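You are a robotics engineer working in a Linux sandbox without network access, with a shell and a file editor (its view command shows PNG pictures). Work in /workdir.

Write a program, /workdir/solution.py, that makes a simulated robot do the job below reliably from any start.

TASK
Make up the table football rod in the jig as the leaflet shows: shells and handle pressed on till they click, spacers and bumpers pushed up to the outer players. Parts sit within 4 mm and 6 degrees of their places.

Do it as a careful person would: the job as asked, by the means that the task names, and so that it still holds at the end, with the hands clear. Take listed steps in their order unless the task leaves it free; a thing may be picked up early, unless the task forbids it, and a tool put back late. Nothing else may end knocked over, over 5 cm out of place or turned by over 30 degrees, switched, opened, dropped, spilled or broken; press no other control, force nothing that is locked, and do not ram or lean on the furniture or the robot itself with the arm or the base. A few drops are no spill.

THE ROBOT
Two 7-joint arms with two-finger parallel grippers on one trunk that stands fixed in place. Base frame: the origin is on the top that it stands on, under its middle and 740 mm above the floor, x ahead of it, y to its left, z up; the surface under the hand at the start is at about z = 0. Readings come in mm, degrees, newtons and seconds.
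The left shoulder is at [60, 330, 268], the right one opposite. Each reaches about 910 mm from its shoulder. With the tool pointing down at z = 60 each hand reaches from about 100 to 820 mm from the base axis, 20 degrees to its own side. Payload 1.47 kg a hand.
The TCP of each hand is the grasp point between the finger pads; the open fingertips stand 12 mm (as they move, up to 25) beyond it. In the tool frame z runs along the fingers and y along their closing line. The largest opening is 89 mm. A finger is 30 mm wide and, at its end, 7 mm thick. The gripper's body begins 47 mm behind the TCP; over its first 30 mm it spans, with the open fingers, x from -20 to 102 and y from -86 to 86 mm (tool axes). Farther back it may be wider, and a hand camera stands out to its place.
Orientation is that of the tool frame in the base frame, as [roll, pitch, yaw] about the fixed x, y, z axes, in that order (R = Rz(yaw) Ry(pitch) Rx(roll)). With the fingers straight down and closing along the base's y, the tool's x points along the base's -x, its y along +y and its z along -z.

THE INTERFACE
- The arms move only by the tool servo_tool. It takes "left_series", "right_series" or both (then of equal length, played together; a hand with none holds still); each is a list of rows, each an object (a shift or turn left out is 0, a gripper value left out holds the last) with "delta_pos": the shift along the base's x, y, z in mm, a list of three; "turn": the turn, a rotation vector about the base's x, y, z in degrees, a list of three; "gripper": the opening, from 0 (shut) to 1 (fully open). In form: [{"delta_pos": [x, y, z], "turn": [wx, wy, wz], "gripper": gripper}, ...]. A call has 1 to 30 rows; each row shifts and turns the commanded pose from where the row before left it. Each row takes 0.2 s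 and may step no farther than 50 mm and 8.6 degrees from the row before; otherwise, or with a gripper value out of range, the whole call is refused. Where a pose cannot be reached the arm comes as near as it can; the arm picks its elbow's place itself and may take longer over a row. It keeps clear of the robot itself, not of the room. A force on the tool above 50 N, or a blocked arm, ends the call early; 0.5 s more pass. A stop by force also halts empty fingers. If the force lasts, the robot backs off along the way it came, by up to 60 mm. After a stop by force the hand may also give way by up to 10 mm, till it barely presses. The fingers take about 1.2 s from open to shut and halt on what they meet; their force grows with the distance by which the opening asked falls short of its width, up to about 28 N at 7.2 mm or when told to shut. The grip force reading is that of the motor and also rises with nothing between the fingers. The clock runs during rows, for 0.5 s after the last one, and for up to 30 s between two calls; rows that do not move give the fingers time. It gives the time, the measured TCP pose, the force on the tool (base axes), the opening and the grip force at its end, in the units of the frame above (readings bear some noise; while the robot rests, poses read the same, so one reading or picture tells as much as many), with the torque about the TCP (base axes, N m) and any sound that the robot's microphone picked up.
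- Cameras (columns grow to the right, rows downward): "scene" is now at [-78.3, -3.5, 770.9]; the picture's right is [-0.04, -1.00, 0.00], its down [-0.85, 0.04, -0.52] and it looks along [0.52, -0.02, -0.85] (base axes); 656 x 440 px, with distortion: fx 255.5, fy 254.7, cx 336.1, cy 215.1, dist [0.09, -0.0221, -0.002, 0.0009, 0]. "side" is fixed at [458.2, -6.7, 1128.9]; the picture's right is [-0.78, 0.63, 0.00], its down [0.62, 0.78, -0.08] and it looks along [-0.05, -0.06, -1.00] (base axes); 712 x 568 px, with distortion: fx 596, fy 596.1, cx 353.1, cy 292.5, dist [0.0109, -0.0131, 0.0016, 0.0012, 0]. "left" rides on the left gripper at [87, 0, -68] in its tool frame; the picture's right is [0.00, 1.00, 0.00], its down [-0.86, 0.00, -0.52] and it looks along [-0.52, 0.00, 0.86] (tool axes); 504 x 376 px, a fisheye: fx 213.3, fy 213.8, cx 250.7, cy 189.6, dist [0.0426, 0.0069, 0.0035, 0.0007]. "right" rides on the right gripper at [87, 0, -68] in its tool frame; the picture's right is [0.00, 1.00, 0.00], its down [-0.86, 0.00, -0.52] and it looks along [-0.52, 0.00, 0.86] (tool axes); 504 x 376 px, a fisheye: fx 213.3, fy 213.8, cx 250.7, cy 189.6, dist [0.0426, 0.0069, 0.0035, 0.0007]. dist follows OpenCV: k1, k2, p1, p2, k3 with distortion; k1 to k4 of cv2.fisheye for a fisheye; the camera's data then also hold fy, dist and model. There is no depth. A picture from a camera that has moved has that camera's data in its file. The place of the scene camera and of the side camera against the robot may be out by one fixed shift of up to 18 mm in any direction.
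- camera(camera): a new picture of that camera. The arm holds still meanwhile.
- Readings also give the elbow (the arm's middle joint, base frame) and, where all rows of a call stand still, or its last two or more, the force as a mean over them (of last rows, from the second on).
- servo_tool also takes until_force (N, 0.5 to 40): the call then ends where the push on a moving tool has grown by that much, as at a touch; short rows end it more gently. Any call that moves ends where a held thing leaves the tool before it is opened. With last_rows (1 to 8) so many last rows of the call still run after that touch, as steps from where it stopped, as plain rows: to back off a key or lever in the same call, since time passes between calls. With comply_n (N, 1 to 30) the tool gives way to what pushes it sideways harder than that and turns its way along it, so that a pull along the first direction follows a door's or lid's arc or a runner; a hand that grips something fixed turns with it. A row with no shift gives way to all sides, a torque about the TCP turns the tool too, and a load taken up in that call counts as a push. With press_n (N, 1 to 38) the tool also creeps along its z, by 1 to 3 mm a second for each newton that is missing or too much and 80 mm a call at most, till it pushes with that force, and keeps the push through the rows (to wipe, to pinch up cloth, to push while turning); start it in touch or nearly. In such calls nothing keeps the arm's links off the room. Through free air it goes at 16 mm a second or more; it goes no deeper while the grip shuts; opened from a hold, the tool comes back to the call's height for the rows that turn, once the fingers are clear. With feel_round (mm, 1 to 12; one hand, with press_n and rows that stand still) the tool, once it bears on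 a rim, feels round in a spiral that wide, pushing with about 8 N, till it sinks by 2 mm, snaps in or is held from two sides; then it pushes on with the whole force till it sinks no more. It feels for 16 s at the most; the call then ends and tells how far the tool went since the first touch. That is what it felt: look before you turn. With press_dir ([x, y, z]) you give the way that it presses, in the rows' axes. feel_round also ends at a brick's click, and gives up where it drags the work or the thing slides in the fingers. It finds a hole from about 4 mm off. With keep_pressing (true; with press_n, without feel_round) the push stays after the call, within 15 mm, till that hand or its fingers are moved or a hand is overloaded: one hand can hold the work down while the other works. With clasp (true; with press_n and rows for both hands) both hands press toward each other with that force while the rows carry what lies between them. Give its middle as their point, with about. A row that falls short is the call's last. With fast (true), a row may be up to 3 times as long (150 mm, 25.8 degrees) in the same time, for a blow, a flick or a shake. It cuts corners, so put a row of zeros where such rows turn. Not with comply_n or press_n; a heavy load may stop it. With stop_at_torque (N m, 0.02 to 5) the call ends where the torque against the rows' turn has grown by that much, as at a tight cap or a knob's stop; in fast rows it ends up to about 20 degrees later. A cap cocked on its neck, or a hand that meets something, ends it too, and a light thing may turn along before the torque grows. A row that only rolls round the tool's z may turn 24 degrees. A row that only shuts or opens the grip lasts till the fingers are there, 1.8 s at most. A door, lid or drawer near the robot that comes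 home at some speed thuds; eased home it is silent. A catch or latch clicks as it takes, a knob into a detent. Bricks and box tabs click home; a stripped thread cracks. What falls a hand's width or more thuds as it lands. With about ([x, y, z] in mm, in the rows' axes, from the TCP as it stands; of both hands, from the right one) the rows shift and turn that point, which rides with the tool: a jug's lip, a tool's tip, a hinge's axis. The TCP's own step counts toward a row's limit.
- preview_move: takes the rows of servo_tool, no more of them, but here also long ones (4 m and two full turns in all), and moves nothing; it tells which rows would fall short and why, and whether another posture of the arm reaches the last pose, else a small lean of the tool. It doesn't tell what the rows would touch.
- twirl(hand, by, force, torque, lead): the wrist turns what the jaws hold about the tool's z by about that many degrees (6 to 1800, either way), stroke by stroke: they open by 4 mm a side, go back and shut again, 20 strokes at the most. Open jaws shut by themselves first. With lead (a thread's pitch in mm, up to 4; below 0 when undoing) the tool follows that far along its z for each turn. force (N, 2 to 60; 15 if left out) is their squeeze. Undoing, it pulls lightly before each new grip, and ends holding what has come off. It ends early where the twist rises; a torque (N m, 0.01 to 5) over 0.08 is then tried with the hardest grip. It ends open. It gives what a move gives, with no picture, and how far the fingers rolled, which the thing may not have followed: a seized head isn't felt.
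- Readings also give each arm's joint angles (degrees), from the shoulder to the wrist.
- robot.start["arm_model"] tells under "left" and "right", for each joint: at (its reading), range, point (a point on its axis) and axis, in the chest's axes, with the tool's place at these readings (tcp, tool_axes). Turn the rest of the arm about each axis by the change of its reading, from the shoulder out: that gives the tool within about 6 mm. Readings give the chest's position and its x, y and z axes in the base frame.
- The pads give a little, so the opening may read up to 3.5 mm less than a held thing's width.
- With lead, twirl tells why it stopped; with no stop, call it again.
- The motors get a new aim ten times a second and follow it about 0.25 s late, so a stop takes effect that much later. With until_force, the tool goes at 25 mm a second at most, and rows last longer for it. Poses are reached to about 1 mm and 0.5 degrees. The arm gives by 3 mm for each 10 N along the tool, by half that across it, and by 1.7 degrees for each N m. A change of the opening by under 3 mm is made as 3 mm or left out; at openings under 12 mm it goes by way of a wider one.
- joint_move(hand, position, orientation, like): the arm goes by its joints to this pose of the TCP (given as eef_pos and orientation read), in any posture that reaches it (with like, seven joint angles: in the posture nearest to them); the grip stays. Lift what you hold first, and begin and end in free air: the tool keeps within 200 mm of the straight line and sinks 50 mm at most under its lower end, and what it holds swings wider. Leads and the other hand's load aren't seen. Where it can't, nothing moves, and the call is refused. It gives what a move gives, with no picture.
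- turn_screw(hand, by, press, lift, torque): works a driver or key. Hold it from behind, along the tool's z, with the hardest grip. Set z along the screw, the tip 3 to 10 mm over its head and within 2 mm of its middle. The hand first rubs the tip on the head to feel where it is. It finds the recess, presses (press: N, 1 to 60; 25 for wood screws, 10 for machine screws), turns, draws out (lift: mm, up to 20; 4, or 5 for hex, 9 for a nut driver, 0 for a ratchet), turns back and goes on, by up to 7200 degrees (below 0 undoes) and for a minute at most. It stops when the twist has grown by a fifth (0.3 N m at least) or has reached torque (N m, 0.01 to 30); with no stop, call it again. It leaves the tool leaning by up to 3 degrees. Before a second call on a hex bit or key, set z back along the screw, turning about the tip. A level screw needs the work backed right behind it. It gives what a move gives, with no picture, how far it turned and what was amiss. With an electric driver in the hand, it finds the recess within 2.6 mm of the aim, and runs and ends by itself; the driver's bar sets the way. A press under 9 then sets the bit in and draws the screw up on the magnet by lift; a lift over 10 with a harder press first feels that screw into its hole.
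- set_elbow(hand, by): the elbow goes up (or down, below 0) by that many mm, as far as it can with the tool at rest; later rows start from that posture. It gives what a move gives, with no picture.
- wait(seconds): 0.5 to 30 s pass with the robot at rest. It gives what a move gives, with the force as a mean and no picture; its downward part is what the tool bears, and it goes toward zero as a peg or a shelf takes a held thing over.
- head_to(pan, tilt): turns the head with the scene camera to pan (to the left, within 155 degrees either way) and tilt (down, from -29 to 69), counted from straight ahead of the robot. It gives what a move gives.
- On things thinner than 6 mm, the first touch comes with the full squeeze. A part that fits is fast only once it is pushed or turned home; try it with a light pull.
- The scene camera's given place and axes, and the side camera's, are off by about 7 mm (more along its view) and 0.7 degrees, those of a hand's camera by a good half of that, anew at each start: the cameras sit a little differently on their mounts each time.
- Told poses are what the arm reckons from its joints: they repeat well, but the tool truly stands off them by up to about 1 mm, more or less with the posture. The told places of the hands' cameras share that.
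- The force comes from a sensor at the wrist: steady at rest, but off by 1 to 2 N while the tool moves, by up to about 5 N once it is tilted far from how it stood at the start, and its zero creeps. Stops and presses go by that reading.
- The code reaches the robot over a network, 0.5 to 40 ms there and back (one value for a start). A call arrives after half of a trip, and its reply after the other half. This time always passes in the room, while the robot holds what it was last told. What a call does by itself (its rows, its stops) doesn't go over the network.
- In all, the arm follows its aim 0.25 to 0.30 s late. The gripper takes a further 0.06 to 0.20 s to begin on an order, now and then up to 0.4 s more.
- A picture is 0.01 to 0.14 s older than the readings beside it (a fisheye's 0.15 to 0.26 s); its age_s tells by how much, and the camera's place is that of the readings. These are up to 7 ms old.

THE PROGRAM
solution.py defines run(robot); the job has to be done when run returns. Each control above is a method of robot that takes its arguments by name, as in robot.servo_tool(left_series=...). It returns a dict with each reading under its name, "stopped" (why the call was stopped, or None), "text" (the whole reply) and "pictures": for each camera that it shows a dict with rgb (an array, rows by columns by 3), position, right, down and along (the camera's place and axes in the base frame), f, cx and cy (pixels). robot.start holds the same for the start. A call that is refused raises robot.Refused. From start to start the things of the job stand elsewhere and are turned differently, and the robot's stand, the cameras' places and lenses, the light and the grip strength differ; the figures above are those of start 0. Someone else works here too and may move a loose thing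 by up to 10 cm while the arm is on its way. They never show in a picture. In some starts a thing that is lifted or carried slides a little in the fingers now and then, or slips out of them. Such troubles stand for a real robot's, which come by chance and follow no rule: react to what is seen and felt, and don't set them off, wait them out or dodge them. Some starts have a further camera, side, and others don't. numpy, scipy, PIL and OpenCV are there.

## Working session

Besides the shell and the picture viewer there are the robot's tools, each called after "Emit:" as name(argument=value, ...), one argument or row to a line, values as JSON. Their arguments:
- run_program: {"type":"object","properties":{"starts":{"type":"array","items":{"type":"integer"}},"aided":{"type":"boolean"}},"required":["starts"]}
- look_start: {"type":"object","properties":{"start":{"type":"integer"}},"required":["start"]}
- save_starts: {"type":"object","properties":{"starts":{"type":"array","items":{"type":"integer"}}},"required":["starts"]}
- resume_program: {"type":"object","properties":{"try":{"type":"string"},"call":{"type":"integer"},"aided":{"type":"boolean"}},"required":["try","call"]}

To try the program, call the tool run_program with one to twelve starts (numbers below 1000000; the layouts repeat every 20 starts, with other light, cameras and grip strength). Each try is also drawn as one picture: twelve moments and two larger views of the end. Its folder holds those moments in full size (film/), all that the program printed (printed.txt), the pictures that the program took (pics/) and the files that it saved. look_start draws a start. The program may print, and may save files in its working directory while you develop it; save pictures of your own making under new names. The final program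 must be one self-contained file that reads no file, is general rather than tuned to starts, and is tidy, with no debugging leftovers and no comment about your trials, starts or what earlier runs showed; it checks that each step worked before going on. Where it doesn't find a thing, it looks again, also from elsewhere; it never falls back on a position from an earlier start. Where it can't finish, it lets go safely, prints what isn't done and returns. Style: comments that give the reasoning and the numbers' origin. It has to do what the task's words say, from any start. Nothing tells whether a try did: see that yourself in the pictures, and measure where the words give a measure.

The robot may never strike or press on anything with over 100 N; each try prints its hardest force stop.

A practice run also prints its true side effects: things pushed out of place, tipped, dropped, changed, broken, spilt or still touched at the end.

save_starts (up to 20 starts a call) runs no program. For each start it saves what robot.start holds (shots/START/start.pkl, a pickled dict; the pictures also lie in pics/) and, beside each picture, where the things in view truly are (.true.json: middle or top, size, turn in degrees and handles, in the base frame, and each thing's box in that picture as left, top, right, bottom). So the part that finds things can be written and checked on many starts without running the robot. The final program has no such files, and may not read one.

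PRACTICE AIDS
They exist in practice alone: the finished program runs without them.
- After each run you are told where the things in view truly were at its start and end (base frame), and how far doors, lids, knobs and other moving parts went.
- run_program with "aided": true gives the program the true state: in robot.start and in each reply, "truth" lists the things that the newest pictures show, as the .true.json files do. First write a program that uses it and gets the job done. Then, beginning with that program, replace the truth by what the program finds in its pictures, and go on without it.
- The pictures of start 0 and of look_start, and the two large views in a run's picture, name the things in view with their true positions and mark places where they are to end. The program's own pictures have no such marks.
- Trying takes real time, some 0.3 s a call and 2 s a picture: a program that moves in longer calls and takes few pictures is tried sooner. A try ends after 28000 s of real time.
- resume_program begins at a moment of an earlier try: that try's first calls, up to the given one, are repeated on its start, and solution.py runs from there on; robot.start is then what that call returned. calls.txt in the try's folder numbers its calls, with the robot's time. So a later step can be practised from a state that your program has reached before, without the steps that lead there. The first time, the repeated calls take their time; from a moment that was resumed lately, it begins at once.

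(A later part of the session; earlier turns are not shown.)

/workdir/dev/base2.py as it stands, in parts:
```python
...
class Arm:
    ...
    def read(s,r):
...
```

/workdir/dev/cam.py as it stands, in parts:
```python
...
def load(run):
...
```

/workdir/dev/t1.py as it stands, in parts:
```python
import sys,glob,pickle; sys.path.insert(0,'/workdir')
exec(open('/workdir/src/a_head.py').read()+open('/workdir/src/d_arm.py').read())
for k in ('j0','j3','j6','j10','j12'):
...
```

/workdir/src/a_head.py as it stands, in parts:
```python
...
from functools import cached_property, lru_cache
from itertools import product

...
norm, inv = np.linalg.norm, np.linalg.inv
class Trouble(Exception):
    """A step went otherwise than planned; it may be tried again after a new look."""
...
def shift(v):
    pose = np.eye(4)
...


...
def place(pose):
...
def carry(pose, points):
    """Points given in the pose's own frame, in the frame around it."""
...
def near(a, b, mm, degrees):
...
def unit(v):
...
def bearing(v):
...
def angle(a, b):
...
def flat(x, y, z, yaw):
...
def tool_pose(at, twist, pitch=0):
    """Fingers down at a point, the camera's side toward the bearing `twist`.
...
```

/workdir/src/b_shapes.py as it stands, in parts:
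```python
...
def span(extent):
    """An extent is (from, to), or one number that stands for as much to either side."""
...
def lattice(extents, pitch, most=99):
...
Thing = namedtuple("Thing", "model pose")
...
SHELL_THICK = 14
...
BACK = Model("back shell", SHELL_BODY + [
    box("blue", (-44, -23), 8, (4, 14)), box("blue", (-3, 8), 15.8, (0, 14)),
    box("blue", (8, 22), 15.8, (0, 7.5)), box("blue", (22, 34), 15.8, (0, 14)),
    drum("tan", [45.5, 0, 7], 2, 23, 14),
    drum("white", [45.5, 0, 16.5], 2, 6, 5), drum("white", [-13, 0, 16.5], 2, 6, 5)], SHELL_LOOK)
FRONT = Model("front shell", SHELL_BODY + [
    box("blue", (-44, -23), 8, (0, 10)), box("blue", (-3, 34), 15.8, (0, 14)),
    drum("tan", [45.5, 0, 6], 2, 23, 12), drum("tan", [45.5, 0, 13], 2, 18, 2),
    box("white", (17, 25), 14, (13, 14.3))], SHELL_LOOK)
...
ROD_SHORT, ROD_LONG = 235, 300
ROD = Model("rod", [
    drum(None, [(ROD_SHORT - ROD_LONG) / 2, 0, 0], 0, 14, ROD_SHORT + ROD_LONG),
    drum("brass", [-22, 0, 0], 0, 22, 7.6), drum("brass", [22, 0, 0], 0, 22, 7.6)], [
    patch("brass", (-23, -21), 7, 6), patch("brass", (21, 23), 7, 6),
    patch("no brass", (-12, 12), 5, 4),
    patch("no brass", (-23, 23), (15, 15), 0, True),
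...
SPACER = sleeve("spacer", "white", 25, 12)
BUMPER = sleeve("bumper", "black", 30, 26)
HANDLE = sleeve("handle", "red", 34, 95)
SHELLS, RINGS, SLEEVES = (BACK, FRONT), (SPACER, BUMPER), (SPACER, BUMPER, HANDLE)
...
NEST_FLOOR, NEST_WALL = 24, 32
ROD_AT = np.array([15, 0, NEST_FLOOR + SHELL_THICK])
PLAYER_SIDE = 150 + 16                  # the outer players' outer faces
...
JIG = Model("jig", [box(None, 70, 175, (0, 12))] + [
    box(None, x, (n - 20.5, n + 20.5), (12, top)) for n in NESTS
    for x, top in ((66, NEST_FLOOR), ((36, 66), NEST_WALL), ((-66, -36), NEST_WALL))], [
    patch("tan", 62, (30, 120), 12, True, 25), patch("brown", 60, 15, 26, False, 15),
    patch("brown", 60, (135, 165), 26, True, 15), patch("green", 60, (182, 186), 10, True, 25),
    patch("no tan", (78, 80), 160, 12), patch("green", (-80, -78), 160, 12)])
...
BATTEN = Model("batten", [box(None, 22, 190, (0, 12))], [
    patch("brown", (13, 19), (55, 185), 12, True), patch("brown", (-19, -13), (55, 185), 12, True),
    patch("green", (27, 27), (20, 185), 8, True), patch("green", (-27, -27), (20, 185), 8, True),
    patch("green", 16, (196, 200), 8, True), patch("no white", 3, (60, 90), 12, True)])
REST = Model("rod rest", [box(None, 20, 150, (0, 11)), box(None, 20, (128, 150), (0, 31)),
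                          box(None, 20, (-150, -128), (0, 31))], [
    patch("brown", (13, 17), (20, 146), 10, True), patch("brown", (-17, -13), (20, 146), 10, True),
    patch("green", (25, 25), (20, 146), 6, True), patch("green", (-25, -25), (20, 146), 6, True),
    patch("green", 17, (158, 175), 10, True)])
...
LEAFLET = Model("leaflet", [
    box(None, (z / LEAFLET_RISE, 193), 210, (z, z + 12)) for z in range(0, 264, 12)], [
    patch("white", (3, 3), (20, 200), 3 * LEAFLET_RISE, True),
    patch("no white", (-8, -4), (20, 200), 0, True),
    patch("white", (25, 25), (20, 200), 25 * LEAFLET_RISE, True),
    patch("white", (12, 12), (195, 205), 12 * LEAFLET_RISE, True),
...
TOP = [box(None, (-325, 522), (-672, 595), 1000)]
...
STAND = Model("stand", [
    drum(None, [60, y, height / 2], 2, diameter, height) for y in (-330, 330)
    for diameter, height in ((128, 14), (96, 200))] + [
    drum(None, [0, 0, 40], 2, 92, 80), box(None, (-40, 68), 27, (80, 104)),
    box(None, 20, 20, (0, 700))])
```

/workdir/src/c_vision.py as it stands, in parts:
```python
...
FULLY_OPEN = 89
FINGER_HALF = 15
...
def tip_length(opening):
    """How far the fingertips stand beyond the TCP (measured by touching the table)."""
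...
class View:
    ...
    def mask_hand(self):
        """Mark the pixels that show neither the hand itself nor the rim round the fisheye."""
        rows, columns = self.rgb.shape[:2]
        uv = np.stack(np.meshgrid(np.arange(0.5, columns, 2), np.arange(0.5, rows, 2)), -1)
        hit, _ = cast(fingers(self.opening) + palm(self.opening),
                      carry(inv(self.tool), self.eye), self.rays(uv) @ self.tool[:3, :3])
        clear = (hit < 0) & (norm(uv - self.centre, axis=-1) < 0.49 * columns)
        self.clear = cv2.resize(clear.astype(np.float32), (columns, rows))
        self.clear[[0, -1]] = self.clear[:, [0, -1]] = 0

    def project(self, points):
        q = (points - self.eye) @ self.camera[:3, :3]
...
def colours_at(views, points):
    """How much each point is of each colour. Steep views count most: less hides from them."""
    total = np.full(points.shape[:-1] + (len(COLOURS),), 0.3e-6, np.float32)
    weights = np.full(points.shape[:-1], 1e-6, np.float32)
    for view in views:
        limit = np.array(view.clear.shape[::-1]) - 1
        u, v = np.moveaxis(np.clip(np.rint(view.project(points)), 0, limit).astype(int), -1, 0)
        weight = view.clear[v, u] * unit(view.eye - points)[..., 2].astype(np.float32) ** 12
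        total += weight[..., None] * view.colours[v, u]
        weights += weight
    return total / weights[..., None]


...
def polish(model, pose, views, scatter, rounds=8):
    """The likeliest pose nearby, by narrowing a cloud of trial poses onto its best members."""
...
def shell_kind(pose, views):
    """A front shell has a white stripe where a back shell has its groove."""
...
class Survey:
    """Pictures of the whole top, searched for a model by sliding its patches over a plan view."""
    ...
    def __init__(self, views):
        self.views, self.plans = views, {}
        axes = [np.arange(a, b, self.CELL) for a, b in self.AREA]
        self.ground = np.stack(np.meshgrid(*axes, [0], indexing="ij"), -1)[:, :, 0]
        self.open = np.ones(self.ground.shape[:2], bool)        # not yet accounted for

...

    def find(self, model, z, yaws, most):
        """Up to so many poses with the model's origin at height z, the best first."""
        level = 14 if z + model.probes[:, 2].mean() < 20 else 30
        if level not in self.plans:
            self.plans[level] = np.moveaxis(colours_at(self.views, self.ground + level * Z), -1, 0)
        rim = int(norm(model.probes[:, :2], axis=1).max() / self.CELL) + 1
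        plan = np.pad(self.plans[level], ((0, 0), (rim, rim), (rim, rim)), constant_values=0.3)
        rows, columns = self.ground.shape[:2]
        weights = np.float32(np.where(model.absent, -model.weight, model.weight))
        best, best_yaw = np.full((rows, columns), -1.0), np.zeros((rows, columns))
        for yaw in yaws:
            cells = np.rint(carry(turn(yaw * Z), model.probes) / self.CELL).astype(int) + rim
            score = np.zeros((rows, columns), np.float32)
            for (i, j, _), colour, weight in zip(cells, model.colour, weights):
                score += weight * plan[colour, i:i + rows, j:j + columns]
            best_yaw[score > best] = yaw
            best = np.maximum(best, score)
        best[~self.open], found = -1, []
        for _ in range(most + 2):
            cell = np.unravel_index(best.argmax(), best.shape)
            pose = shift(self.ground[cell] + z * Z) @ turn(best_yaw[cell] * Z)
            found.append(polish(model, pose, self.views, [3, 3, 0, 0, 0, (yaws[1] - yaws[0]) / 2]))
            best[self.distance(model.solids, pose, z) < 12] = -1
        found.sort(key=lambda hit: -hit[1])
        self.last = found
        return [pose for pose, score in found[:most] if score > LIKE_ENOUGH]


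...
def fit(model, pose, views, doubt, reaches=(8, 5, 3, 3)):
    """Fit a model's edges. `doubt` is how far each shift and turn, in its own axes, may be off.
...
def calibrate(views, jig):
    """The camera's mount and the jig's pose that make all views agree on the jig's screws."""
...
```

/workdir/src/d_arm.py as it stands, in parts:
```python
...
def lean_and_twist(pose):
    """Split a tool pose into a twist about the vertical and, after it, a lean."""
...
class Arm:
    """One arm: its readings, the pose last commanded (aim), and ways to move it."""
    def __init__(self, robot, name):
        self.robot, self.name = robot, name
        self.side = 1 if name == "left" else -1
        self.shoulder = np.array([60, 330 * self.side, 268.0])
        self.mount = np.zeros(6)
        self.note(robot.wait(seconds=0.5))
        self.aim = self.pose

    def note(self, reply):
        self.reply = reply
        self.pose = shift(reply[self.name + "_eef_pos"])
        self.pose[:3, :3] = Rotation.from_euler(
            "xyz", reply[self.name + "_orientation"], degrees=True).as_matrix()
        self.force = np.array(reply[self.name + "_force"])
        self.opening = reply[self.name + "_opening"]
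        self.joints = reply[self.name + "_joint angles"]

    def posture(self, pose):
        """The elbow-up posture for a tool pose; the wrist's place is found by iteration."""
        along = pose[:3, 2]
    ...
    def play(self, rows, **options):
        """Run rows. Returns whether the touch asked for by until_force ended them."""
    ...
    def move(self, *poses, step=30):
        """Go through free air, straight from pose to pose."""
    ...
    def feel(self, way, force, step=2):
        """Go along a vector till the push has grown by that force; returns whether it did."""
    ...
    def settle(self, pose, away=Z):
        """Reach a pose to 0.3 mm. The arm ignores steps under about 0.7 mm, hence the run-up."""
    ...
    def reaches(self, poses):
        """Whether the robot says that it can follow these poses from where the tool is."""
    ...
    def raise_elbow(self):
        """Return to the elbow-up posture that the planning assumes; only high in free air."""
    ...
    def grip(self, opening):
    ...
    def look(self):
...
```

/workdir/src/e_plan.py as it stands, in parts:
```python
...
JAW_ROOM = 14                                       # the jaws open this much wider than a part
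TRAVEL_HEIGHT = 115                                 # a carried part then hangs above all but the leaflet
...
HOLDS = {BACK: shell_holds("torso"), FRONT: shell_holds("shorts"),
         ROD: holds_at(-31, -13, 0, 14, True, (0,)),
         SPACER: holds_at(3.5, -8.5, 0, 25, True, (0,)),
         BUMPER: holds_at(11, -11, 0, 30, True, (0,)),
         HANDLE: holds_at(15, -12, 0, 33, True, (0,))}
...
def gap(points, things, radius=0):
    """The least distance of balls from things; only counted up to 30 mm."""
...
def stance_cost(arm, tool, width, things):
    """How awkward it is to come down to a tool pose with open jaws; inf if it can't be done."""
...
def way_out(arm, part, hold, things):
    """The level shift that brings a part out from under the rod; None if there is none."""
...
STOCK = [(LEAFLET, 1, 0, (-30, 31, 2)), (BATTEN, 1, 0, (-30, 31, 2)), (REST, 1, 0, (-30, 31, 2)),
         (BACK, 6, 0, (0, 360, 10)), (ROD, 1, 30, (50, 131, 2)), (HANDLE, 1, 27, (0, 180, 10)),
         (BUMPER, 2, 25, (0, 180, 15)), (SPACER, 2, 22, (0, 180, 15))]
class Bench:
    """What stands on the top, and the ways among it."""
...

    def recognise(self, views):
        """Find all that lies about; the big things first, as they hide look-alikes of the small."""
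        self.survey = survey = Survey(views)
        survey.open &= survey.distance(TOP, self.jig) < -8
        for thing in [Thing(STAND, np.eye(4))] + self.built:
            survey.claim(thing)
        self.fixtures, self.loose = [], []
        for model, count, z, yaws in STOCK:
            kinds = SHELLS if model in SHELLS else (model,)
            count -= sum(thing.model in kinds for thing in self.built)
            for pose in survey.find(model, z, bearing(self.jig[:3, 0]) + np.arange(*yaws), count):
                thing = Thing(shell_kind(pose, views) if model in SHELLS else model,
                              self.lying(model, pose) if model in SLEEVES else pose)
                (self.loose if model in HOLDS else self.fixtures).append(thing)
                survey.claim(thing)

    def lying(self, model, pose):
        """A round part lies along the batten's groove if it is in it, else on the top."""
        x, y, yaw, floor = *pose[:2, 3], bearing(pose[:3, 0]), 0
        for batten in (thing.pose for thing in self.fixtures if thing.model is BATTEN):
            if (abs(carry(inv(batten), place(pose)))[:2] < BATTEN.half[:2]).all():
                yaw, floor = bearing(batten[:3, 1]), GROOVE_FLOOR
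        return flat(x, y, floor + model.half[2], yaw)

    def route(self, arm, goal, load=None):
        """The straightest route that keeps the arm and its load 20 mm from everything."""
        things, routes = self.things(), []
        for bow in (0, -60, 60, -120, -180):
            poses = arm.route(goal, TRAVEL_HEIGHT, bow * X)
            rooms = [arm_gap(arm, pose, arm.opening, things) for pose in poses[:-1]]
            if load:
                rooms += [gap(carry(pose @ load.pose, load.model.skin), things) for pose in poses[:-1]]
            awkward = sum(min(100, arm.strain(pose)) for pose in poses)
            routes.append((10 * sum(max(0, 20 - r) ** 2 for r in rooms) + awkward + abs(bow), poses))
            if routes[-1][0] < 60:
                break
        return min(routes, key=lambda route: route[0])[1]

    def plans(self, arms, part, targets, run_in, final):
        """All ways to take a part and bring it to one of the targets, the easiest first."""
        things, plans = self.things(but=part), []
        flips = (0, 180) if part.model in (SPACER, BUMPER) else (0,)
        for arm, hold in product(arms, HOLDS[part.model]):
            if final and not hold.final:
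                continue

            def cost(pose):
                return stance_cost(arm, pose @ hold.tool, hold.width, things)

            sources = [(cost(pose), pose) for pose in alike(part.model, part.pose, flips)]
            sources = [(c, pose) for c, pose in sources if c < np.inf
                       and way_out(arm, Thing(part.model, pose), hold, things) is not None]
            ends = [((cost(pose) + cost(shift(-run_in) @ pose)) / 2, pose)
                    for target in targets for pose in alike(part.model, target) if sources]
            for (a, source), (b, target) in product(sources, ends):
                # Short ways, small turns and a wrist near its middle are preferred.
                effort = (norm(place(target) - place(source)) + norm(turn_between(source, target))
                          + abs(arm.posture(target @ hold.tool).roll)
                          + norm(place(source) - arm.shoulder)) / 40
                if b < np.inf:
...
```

View /workdir/tmp/t8.png

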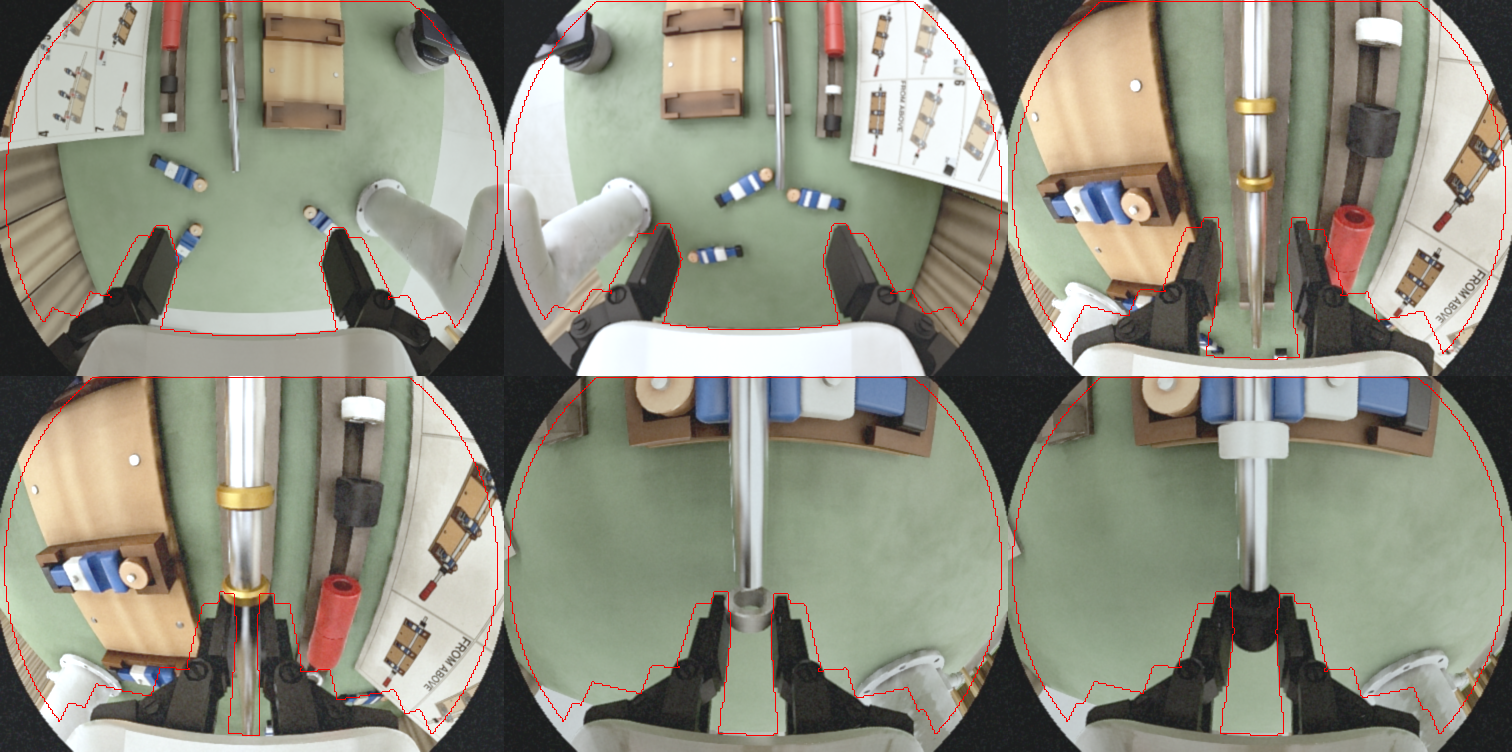

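```bash
cd /workdir; python3 - <<'E'
p='src/c_vision.py'; s=open(p).read()
s=s.replace('''        self.clear[[0, -1]] = self.clear[:, [0, -1]] = 0
''','''        self.clear[[0, -1]] = self.clear[:, [0, -1]] = 0
        self.well_clear = cv2.erode(self.clear, np.ones((9, 9)))
''')
s=s.replace("weight = view.clear[v, u] *","weight = view.well_clear[v, u] *")
a=s.index("        self.open = np.ones"); b=s.index("    def find(self, model")
s=s[:a]+'''
    def distance(self, solids, pose):
        """How far each cell is from solids, at the height of their origin."""
        points = carry(inv(pose), self.ground + (pose[2, 3] + 1) * Z)
        return distance(solids, points.reshape(-1, 3)).reshape(points.shape[:2])

'''+s[b:]
s=s.replace('''    def find(self, model, z, yaws, most):
        """Up to so many poses with the model's origin at height z, the best first."""''','''    def find(self, model, z, yaws, most, where=True):
        """Up to so many poses, the best first, with their origins at height z in given cells."""''')
s=s.replace("best[~self.open], found = -1, []\n        for _ in range(most + 2):\n","best, found = np.where(where, best, -1), []\n        while len(found) < most + 2 and best.max() > 0:\n")
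s=s.replace("self.distance(model.solids, pose, z) < 12","self.distance(model.solids, pose) < 12")
open(p,'w').write(s)

p='src/e_plan.py'; s=open(p).read()
a=s.index('    def recognise(self'); b=s.index('    def lying(self')
s=s[:a]+'''    def recognise(self, views):
        """Find all that lies about; the big things first, as they hide look-alikes of the small."""
        survey = Survey(views)
        cells, groove = survey.distance(TOP, self.jig) < -20, False
        for model, pose in [Thing(STAND, np.eye(4))] + self.built:
            cells &= survey.distance(model.solids, pose) > 12
        self.fixtures, self.loose = [], []
        for model, count, z, yaws in STOCK:
            count -= sum(t.model in (SHELLS if model in SHELLS else [model]) for t in self.built)
            yaws = bearing(self.jig[:3, 0]) + np.arange(*yaws)
            # Round parts belong in the batten's groove; the rest is easily taken for the batten.
            areas = [groove, ~groove] if model in SLEEVES else [~groove if model is REST else True]
            for area in areas:
                for pose in survey.find(model, z, yaws, count, cells & area) if count else []:
                    count -= 1
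                    apart = survey.distance(model.solids, pose)
                    if model is BATTEN:
                        groove = apart < 0
                    elif model is not REST:
                        cells &= apart > 12
                    thing = Thing(shell_kind(pose, views) if model in SHELLS else model,
                                  self.lying(model, pose) if model in SLEEVES else pose)
                    (self.loose if model in HOLDS else self.fixtures).append(thing)

'''+s[b:]
s=s.replace("cells, groove = survey.distance(TOP, self.jig) < -20, False","cells = survey.distance(TOP, self.jig) < -20\n        groove = np.zeros_like(cells)")
s=s.replace('''    def route(self, arm, goal, load=None):''','''    def route(self, arm, goal):''').replace("things, routes = self.things(), []","things, load, routes = self.things(), arm.load, []")
s=s.replace("(SPACER, BUMPER) else (0,)","RINGS else (0,)")
s=s.rstrip()+'''

    def spots(self, arms, part, seat):
        """Free places on the top, the nearest first, from which a shell can go to its seat."""
        things = self.things(but=part)
        ends = [(stance_cost(arm, seat @ hold.tool, hold.width, things), arm, hold)
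                for arm, hold in product(arms, HOLDS[part.model]) if hold.final]
        ends = [end for end in ends if end[0] < min(cost for cost, _, _ in ends) + 10]
        things.append(Thing(ROD, self.jig @ ROD_SEAT))
        points = lattice([(120, 560), span(620), (0, 0)], 35)
        points = points[distance(TOP, carry(inv(self.jig), points)) < -100]
        detour = norm(points - place(part.pose), axis=1) + norm(points - place(seat), axis=1) / 2
        for point, yaw in product(points[detour.argsort()], (0, -45, 45, -90, 90)):
            spot = flat(*point, yaw)
            if gap(carry(spot, part.model.skin), things) > 25 and any(
                    stance_cost(arm, spot @ hold.tool, hold.width, things) < cost + 3
                    for cost, arm, hold in ends):
                yield spot


'''
open(p,'w').write(s)

p='src/b_shapes.py'; s=open(p).read()
s=s.replace("ROD_AT = np.array([15, 0, NEST_FLOOR + SHELL_THICK])","ROD_SEAT = flat(15, 0, NEST_FLOOR + SHELL_THICK, 90)")
open(p,'w').write(s)
p='src/d_arm.py'; s=open(p).read()
s=s.replace('''        self.mount = np.zeros(6)
''','''        self.mount = np.zeros(6)
        self.jig = None             # where the jig is by this arm's own reckoning
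        self.load = None            # what the jaws hold, with its pose in the tool frame
        self.snaps = 0              # how many have been heard while this arm moved
''')
s=s.replace('''        self.joints = reply[self.name + "_joint angles"]
''','''        self.joints = reply[self.name + "_joint angles"]
        self.snaps += any(line.startswith("heard") and ("snap" in line or "click" in line)
                          for line in reply["text"].splitlines())
''')
open(p,'w').write(s)
E
cat > src/f_job.py <<'E'
# -------------------------------------------------------------------------------------- job

class Step:
    """A part and its seat in the jig's frame; run_in is its straight way there."""

    def __init__(self, where, model, seat, run_in=-12 * Z):
        self.name = f"the {where} {model.name}"
        self.model, self.seat, self.run_in = model, seat, run_in


def threaded(model, side, y):
    """A sleeve's step: from 10 mm before one end of the rod to its seat, y from the middle."""
    run = (ROD_SHORT if side > 0 else ROD_LONG) + model.half[0] + 10 - y
    return Step(SIDES[side], model, ROD_SEAT @ flat(side * y, 0, 0, 90 + 90 * side), -side * run * Y)


SIDES = {1: "left", 0: "middle", -1: "right"}
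HANDLE_BORE = 45
# Each kind of shell fills the far nest first, so that nothing is carried over finished work.
STEPS = (
    [Step(SIDES[s], BACK, shift([0, 150 * s, NEST_FLOOR])) for s in (-1, 0, 1)]
    + [Step("steel", ROD, ROD_SEAT, -20 * Z)]
    + [Step(SIDES[s], FRONT, shift([0, 150 * s, NEST_FLOOR + SHELL_THICK])) for s in (1, 0, -1)]
    + [threaded(SPACER, s, PLAYER_SIDE + 6) for s in (1, -1)]
    + [threaded(BUMPER, s, PLAYER_SIDE + 12 + 13) for s in (1, -1)]
    + [threaded(HANDLE, -1, ROD_LONG - HANDLE_BORE + HANDLE.half[0])])

# Where a part does not go in at once it is tried this far aside; its fits have about 1 mm play.
SEARCH = 1.3 * np.array([(0, 0), (1, 0), (-1, 0), (0, 1), (0, -1), (1, 1), (-1, -1), (1, -1),
                         (-1, 1), (2, 0), (-2, 0), (0, 2), (0, -2)])

# How far a part's pose may be off, as it lies, in the jaws, and in its seat: see fit().
LYING = np.array([5, 5, 0.3, 0.3, 0.3, 4])
HELD = np.array([3, 0.3, 2, 0.3, 3, 0.5])
SEATED = np.array([3, 3, 1.5, 1, 2, 2])


class Job:
    def __init__(self, robot):
        self.arms = [Arm(robot, "left"), Arm(robot, "right")]
        self.bench = Bench()
        self.done = {}

    # Getting about and looking round

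    def travel(self, arm, goal):
        if not near(arm.pose, goal, 1, 1):
            arm.move(*self.bench.route(arm, goal))

    def park(self, arm):
        """High up and off to the arm's own side, as far as the top reaches."""
        y = arm.shoulder[1]
        if self.bench.jig is not None:
            y = arm.side * np.clip(arm.side * self.bench.jig[1, 3] + 540, 330, 590)
        x = arm.shoulder[0] + np.sqrt(300 ** 2 - (y - arm.shoulder[1]) ** 2)
        self.travel(arm, tool_pose([x, y, 290], 0))
        arm.raise_elbow()

    def use(self, arm):
        self.park(self.arms[arm.side > 0])
        return arm

    def look_down(self, arm, ys):
        self.use(arm).grip(FULLY_OPEN)
        views = []
        for y, pitch in ys:
            self.travel(arm, tool_pose([320, y, 280], -90 * arm.side, pitch))
            views.append(arm.look())
        return views

    def find_jig(self):
        """Draw the hands in, find the jig from above, and calibrate each camera on its screws."""
        for arm in sorted(self.arms, key=lambda arm: -arm.side * arm.pose[1, 3]):
            arm.move(shift([330, 280 * arm.side, 300] - place(arm.aim)) @ arm.aim)
            arm.raise_elbow()
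        views = [view for arm in self.arms
                 for view in self.look_down(arm, [(250 * arm.side, 15), (30 * arm.side, 15)])]
        found = Survey(views).find(JIG, 0, range(-24, 25, 3), 1)
        if not found:
            raise Trouble("the jig is not to be seen")
        self.bench.jig = found[0]
        self.bench.recognise(views)
        for arm in self.arms[::-1]:
            self.use(arm)
            middle, views = bearing(place(self.bench.jig) - arm.shoulder) / 2, []
            # Twists tell the camera's offset from the jig's, heights tell its tilt from both.
            for twist, y, z, pitch in ((-75, 0, 150, 0), (-75, -40, 80, 0), (0, 0, 190, -15),
                                       (0, 0, 100, 0), (75, 40, 80, 0), (75, 0, 150, 0)):
                self.travel(arm, tool_pose(carry(self.bench.jig, [20, y, z]), middle + twist, pitch))
                views.append(arm.look())
            arm.mount, arm.jig = calibrate(views, self.bench.jig)
            self.bench.jig = arm.jig

    def survey(self):
        middle = carry(self.bench.jig, TOP[0].middle)[1]
        self.bench.recognise([
            view for arm in sorted(self.arms, key=lambda arm: arm.pose[2, 3])
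            for view in self.look_down(arm, [(middle + arm.side * y, pitch)
                                             for y, pitch in ((0, 15), (250, 15), (500, 5))])])

    # Taking and putting down

    def feasible(self, plans, run_in):
        """The first of the plans whose poses the robot itself says it can reach."""
        for plan in plans[:20]:
            pick, put = plan.source @ plan.hold.tool, plan.target @ plan.hold.tool
            arm = self.use(plan.arm)
            if all(arm.reaches(arm.route(poses[0], TRAVEL_HEIGHT, 0)[-2::-3][::-1] + poses)
                   for poses in ([pick], [shift(-run_in) @ put, put])):
                return plan
        return None

    def locate(self, model, pose, views):
        """Where exactly a part lies that was last seen about there."""
        scatter = [4, 4, 0, 0, 0, 0 if model in RINGS else 150 / model.half[0]]
        pose, score = polish(model, pose, views[-1:], scatter)
        if score < 0.6 or (model in SHELLS and shell_kind(pose, views[-1:]) is not model):
            raise Trouble(f"the {model.name} is not where it was")
        doubt = LYING * ([1, 1, 1, 0, 1, 0.1] if model is ROD or model in RINGS else 1)
        pose, share = fit(model, pose, views, doubt)
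        if share < 0.25:
            raise Trouble(f"the {model.name} does not lie as it should")
        return pose

    def take(self, plan):
        arm, (model, pose), hold = plan.arm, plan.part, plan.hold
        way_round = inv(pose) @ plan.source
        grasp = way_round @ hold.tool
        arm.grip(hold.width + JAW_ROOM)
        self.travel(arm, shift(80 * Z) @ pose @ grasp)
        views = []
        for height in (80, 30):
            arm.settle(shift(height * Z) @ pose @ grasp)
            views.append(arm.look())
            pose = self.locate(model, pose, views)
        arm.settle(shift(28 * Z) @ pose @ grasp)
        if arm.feel(-28 * Z, 8, 4) and arm.pose[2, 3] > (pose @ grasp)[2, 3] + 2:
            raise Trouble(f"the fingers met something on the way down to the {model.name}")
        arm.grip(0)
        if not hold.width - 5.5 < arm.opening < hold.width + 2.5:
            raise Trouble(f"the jaws shut to {arm.opening} mm, not on the {model.name}")
        part = Thing(model, pose @ way_round)
        arm.load = Thing(model, inv(arm.pose) @ part.pose)
        arm.load.pose[1, 3] = 0             # the jaws centre it
        self.bench.loose = [thing for thing in self.bench.loose if thing is not plan.part]
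        way = way_out(arm, part, hold, self.bench.things())
        if way is not None and way.any():
            arm.move(shift(1.5 * Z) @ arm.aim)
            if arm.feel(way, 6, 4):
                raise Trouble(f"the {model.name} is caught under the rod")
        arm.move(shift(35 * Z) @ arm.aim, step=9)

    def see_load(self, arm):
        """Measure the part in the jaws, where it may have slid."""
        model, view = arm.load.model, arm.look()
        pose, share = fit(model, arm.pose @ arm.load.pose, [view], HELD)
        self.seen = (pose, share, view)
        if model in SHELLS or model is ROD:
            arm.load = Thing(model, inv(arm.pose) @ pose)

    def release(self, arm):
        arm.load = None
        arm.grip(arm.opening + JAW_ROOM)
        arm.move(shift(45 * Z) @ arm.aim, step=12)

    def set_down(self, arm, spot):
        model = arm.load.model
        self.travel(arm, shift(25 * Z) @ spot @ inv(arm.load.pose))
        arm.feel(-30 * Z, 6 if model is ROD else 4)
        self.bench.loose.append(Thing(model, spot))
        self.release(arm)

    def move_aside(self, part, seat):
        """Put a shell where it can be taken by the hold that its seat needs."""
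        spots = self.bench.spots(self.arms, part, seat)
        for _ in range(8):
            plans = self.bench.plans(self.arms, part, list(islice(spots, 8)), -25 * Z, False)
            plan = self.feasible(plans, -25 * Z)
            if plan:
                self.take(plan)
                return self.set_down(plan.arm, plan.target)
        raise Trouble(f"a {part.model.name} lies where no hand can take it")

    # Fitting the parts

    def lay(self, arm, target, run_in):
        """Lower a shell or the rod till it touches; on a wall or a pin it lands 5 mm too high."""
        for dx, dy in SEARCH:
            goal = target @ shift([dx, dy, 0]) @ inv(arm.load.pose)
            arm.settle(shift(-run_in) @ goal)
            arm.feel(run_in - 4 * Z, 6 if arm.load.model is ROD else 3.5, 1.2)
            if arm.pose[2, 3] < goal[2, 3] + 2.7:
                return self.release(arm)
            arm.move(shift(-run_in) @ goal)
        raise Trouble(f"the {arm.load.model.name} does not drop into its seat")

    def thread(self, arm, target, run_in):
        """Get a sleeve over the rod's end, and slide it on till it meets resistance."""
        along, model = unit(run_in), arm.load.model
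        for dz, dy in SEARCH:
            goal = target @ shift([0, dy, dz]) @ inv(arm.load.pose)
            arm.settle(shift(-run_in) @ goal, -along)
            if not arm.feel(22 * along, 5, 1.5):
                break
            arm.move(shift(-run_in) @ goal)
        else:
            raise Trouble(f"the {model.name} does not go over the rod's end")
        arm.feel(place(goal) + 4 * along - place(arm.aim), 16 if model is HANDLE else 6, 3)
        self.release(arm)

    def press(self, arm, tool, way):
        """Push with shut fingers till the part snaps home; its fit takes up to 35 N."""
        arm.grip(0)
        arm.move(shift((arm.aim[2, 3] - tool[2, 3]) * Z) @ tool, tool, step=12)
        snaps = arm.snaps
        for force in (38, 40):
            arm.feel(way, force, 1)
            arm.move(tool)
            if arm.snaps > snaps:
                break
        arm.move(shift(45 * Z) @ tool)

    def fit_part(self, step):
        model, jig = step.model, self.bench.jig
        run_in = jig[:3, :3] @ step.run_in
        parts = [thing for thing in self.bench.loose if thing.model is model]
        if not parts:
            raise Trouble(f"no {model.name} is to be seen")
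        plans = [plan for part in parts
                 for plan in self.bench.plans(self.arms, part, [jig @ step.seat], run_in, True)]
        plan = self.feasible(sorted(plans, key=lambda plan: plan.cost), run_in)
        if not plan and model in SHELLS:
            return self.move_aside(parts[0], jig @ step.seat)
        if not plan:
            raise Trouble(f"no hand can bring the {model.name} to its place")

        arm = plan.arm
        seat, target = arm.jig @ step.seat, arm.jig @ inv(jig) @ plan.target
        self.take(plan)
        self.travel(arm, shift(-run_in + 10 * Z) @ target @ inv(arm.load.pose))
        self.see_load(arm)
        snaps = arm.snaps
        (self.thread if model in SLEEVES else self.lay)(arm, target, run_in)
        tool = target @ plan.hold.tool
        if model is FRONT and arm.snaps == snaps:
            tool[:3, 3] = carry(seat, [15, 0, SHELL_THICK + 10]) - tip_length(0) * tool[:3, 2]
            self.press(arm, tool, -25 * Z)
        if model is HANDLE and arm.snaps == snaps:
            self.press(arm, shift(-(HANDLE.half[0] + FINGER_HALF + 20) * unit(run_in)) @ tool,
                       40 * unit(run_in))
        if model in (FRONT, HANDLE) and arm.snaps == snaps:
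            raise Trouble(f"{step.name} has not snapped home")
        self.confirm(arm, step)
        self.done[step] = Thing(model, jig @ step.seat)
        self.bench.built = list(self.done.values())

    def confirm(self, arm, step):
        seat = arm.jig @ step.seat
        view = arm.look()
        pose, share = fit(step.model, seat, [view], SEATED)
        self.seen = (pose, share, view)

    def build(self):
        troubles = 0
        while len(self.done) < len(STEPS):
            step = next(step for step in STEPS if step not in self.done)
            self.fit_part(step)


def run(robot):
    job = Job(robot)
    job.find_jig()
    job.survey()
    job.build()
    for arm in job.arms:
        job.park(arm)
E
sed -i 's/from itertools import product/from itertools import islice, product/' src/a_head.py
cd dev; cat > t9.py <<'E'
# offline planner test on the true layouts
from lib import *
JIGS={0:(240,-90),1:(190,-90),2:(190,-40),3:(240,10),4:(240,-90),5:(190,-90),6:(240,10),7:(240,-90),8:(190,-90),9:(240,-140),10:(190,-90),11:(240,-90),12:(240,10),13:(240,10),14:(240,10),15:(140,-40),16:(140,-40),17:(240,210),18:(240,-140),19:(240,10)}
def thing(t):
    n=t['name']; x,y,z=t['centre']; a=t['yaw']
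    if 'back' in n: return Thing(BACK,flat(x,y,0,a+90))
    if 'front' in n: return Thing(FRONT,flat(x,y,0,a+90))
    if 'steel' in n: return Thing(ROD,flat(x,y,30,a+90)@shift(32.5*X))
    if 'spacer' in n: return Thing(SPACER,flat(x,y,22.5,a))
    if 'bumper' in n: return Thing(BUMPER,flat(x,y,25,a))
    if 'handle' in n: return Thing(HANDLE,flat(x,y,27,a+180))
    if 'batten' in n: return Thing(BATTEN,flat(x,y,0,a+90))
    if 'rest' in n: return Thing(REST,flat(x,y,0,a+90))
    return Thing(LEAFLET,flat(x,y,0,a+90)@shift(-96.5*X))
def mk(n):
    a=Arm.__new__(Arm); a.name=n; a.side=1 if n=='left' else -1; a.shoulder=np.array([60,330*a.side,268.]); return a
def bench(s):
    T={}
    for f in glob.glob(f'../shots/{s}/pics/*.true.json'):
        for t in json.load(open(f))['things']: T[(t['name'],tuple(t['centre']))]=thing(t)
    B=Bench(); B.jig=flat(*JIGS[s],0,0); B.loose=[t for t in T.values() if t.model in HOLDS]; B.fixtures=[t for t in T.values() if t.model not in HOLDS]
    return B
arms=[mk('left'),mk('right')]
def d(p,B):
    a,b=p.source@p.hold.tool,p.target@p.hold.tool; w=way_out(p.arm,Thing(p.part.model,p.source),p.hold,B.things(p.part))
    return '%s%s:%.0f(%.0f/%.0f>%.0f/%.0f)%s'%(p.arm.name[0].upper(),p.part.model.name[:2],p.cost,lean_and_twist(a)[1],angle(a[:3,2],-Z),lean_and_twist(b)[1],angle(b[:3,2],-Z),'S%.0f'%norm(w) if w.any() else '')
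if __name__=='__main__':
  for s in map(int,sys.argv[1:]):
    B=bench(s); t=time.time(); o=[]
    for st in STEPS:
        for k in range(2):
            parts=[x for x in B.loose if x.model is st.model]
            P=sorted([p for x in parts for p in B.plans(arms,x,[B.jig@st.seat],st.run_in,True)],key=lambda p:p.cost)
            if P or st.model not in SHELLS: break
            sp=B.spots(arms,parts[0],B.jig@st.seat)
            for _ in range(8):
                Q=B.plans(arms,parts[0],list(islice(sp,8)),-25*Z,False)
                if Q: break
            if not Q: break
            o.append('STAGE['+d(Q[0],B)+str(place(Q[0].target)[:2].round())+']'); B.loose=[x for x in B.loose if x is not parts[0]]+[Thing(st.model,Q[0].target)]
        if not P: o.append('FAIL '+st.name); break
        o.append(d(P[0],B)); B.loose=[x for x in B.loose if x is not P[0].part]; B.built.append(Thing(st.model,B.jig@st.seat))
    print(s,round(time.time()-t),*o,flush=True)
E
(python3 t9.py 0 1 2 3 4 5 6 7 8 9 > ../tmp/o1 2>&1 &); python3 t9.py 10 11 12 13 14 15 16 17 18 19; sleep 3; cat ../tmp/o1
```

```text
10 5 Lba:25(-57/0>0/0) Lba:30(-15/0>180/0) Rba:27(84/0>180/0) Rro:15(91/0>90/0) Rfr:25(-149/0>0/0) Rfr:22(7/0>0/0) Rfr:58(-31/12>0/12) FAIL the left spacer
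11 5 Lba:27(-7/0>0/0) Rba:25(54/0>0/0) Lba:23(90/0>0/0) Rro:16(89/0>90/0) Rfr:30(1/0>0/0) Rfr:28(2/0>0/0) Lfr:87(-137/12>-0/12) FAIL the left spacer
12 6 Lba:30(-28/0>180/0) Lba:28(-125/0>0/0) Rba:59(-39/0>0/0) Lro:16(-88/0>-90/0) Rfr:29(-170/0>0/0) Rfr:28(-11/0>180/0) STAGE[Rfr:11(30/0>45/0)[ 323. -276.]] Rfr:17(45/0>0/0) FAIL the left spacer
13 4 Lba:28(-13/0>0/0) Lba:32(-11/0>180/0) Lba:34(17/0>0/0) Rro:15(88/0>90/0) Rfr:30(-176/0>0/0) Rfr:27(-81/0>0/0) Rfr:26(10/0>180/0) FAIL the left spacer
14 4 Lba:28(4/0>0/0) Lba:31(169/0>0/0) Lba:84(-23/24>180/24) Lro:16(-85/0>-90/0) Rfr:27(-2/0>0/0) Rfr:26(7/0>180/0) Rfr:27(88/0>0/0) FAIL the left spacer
15 7 Lba:27(-35/0>180/0) Lba:26(132/0>0/0) Lba:25(105/0>0/0) Rro:13(90/0>90/0) Rfr:35(118/0>0/0) Rfr:78(-55/0>180/0) STAGE[Lfr:87(-121/12>-90/12)[ 391. -207.]] Lfr:28(90/0>0/0) FAIL the left spacer
16 4 Lba:28(116/0>0/0) Rba:26(-6/0>0/0) Rba:59(67/12>180/12) Rro:14(93/0>90/0) Rfr:28(-35/0>180/0) Rfr:31(-61/0>0/0) Rfr:74(145/12>0/12) FAIL the left spacer
17 4 Lba:23(-74/0>0/0) Lba:24(-158/0>0/0) Lba:35(174/0>0/0) Lro:15(-92/0>-90/0) Lfr:57(-50/12>0/12) Rfr:26(102/0>0/0) STAGE[Rfr:33(-25/0>-90/0)[ 323. -344.]] Rfr:24(90/0>0/0) FAIL the left spacer
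18 4 Lba:27(2/0>0/0) Lba:24(-149/0>0/0) Lba:26(86/0>0/0) Rro:15(91/0>90/0) Rfr:28(-64/0>0/0) Rfr:28(-130/0>0/0) Rfr:51(42/12>0/12) FAIL the left spacer
19 4 Lba:28(-144/0>0/0) Lba:26(18/0>0/0) Lba:24(95/0>0/0) Rro:17(88/0>90/0) Rfr:24(47/0>0/0) Rfr:25(52/0>0/0) Rfr:26(-95/0>0/0) FAIL the left spacer
0 5 Lba:27(-54/0>0/0) Lba:24(106/0>0/0) Lba:28(-98/0>0/0) Rro:16(87/0>90/0) Rfr:25(107/0>0/0)S20 Rfr:27(-90/0>0/0) Rfr:40(-12/0>0/0) FAIL the left spacer
1 8 Lba:29(-14/0>0/0) Rba:23(32/0>0/0) Lba:25(142/0>0/0) Rro:15(88/0>90/0) Rfr:26(7/0>180/0) Rfr:30(-164/0>0/0) STAGE[Rfr:33(94/0>90/0)[323. 138.]] Lfr:25(90/0>0/0) FAIL the left spacer
2 7 Lba:24(11/0>0/0) Rba:25(-10/0>0/0) Lba:24(126/0>0/0) Lro:16(-89/0>-90/0) Rfr:29(52/0>0/0) Rfr:31(174/0>0/0) FAIL the right front shell
3 6 Lba:26(-129/0>0/0) Lba:26(-88/0>0/0) Rba:25(-151/0>0/0) Lro:17(-91/0>-90/0) Rfr:25(104/0>0/0) Rfr:29(-81/0>0/0) Rfr:44(-29/12>180/12) FAIL the left spacer
4 4 Lba:29(6/0>0/0) Lba:26(1/0>180/0) Lba:28(-33/0>180/0) Rro:15(89/0>90/0) Rfr:23(-64/0>0/0) Rfr:22(19/0>0/0) Rfr:40(-33/0>0/0) FAIL the left spacer
5 5 Lba:24(31/0>0/0) Lba:21(-6/0>0/0) Lba:46(-39/12>180/12) Rro:15(91/0>90/0) Rfr:23(-54/0>0/0) Rfr:27(-29/0>180/0) Rfr:60(-124/12>0/12) FAIL the left spacer
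6 4 Lba:26(-9/0>0/0) Lba:28(-123/0>0/0) Rba:26(-31/0>180/0) Lro:16(-92/0>-90/0) Rfr:27(-61/0>0/0) Rfr:24(16/0>180/0) Rfr:22(-19/0>0/0) FAIL the left spacer
7 3 Lba:23(1/0>0/0) Lba:25(3/0>0/0) Rba:44(-26/0>180/0) Rro:15(90/0>90/0) Rfr:25(-26/0>0/0) Rfr:24(-44/0>0/0) Rfr:41(-52/0>0/0) FAIL the left spacer
8 5 Lba:26(87/0>0/0) Rba:28(166/0>0/0) Lba:29(-8/0>180/0) Rro:14(90/0>90/0) Rfr:27(6/0>0/0) Rfr:26(177/0>0/0) Rfr:70(168/12>0/12) FAIL the left spacer
```

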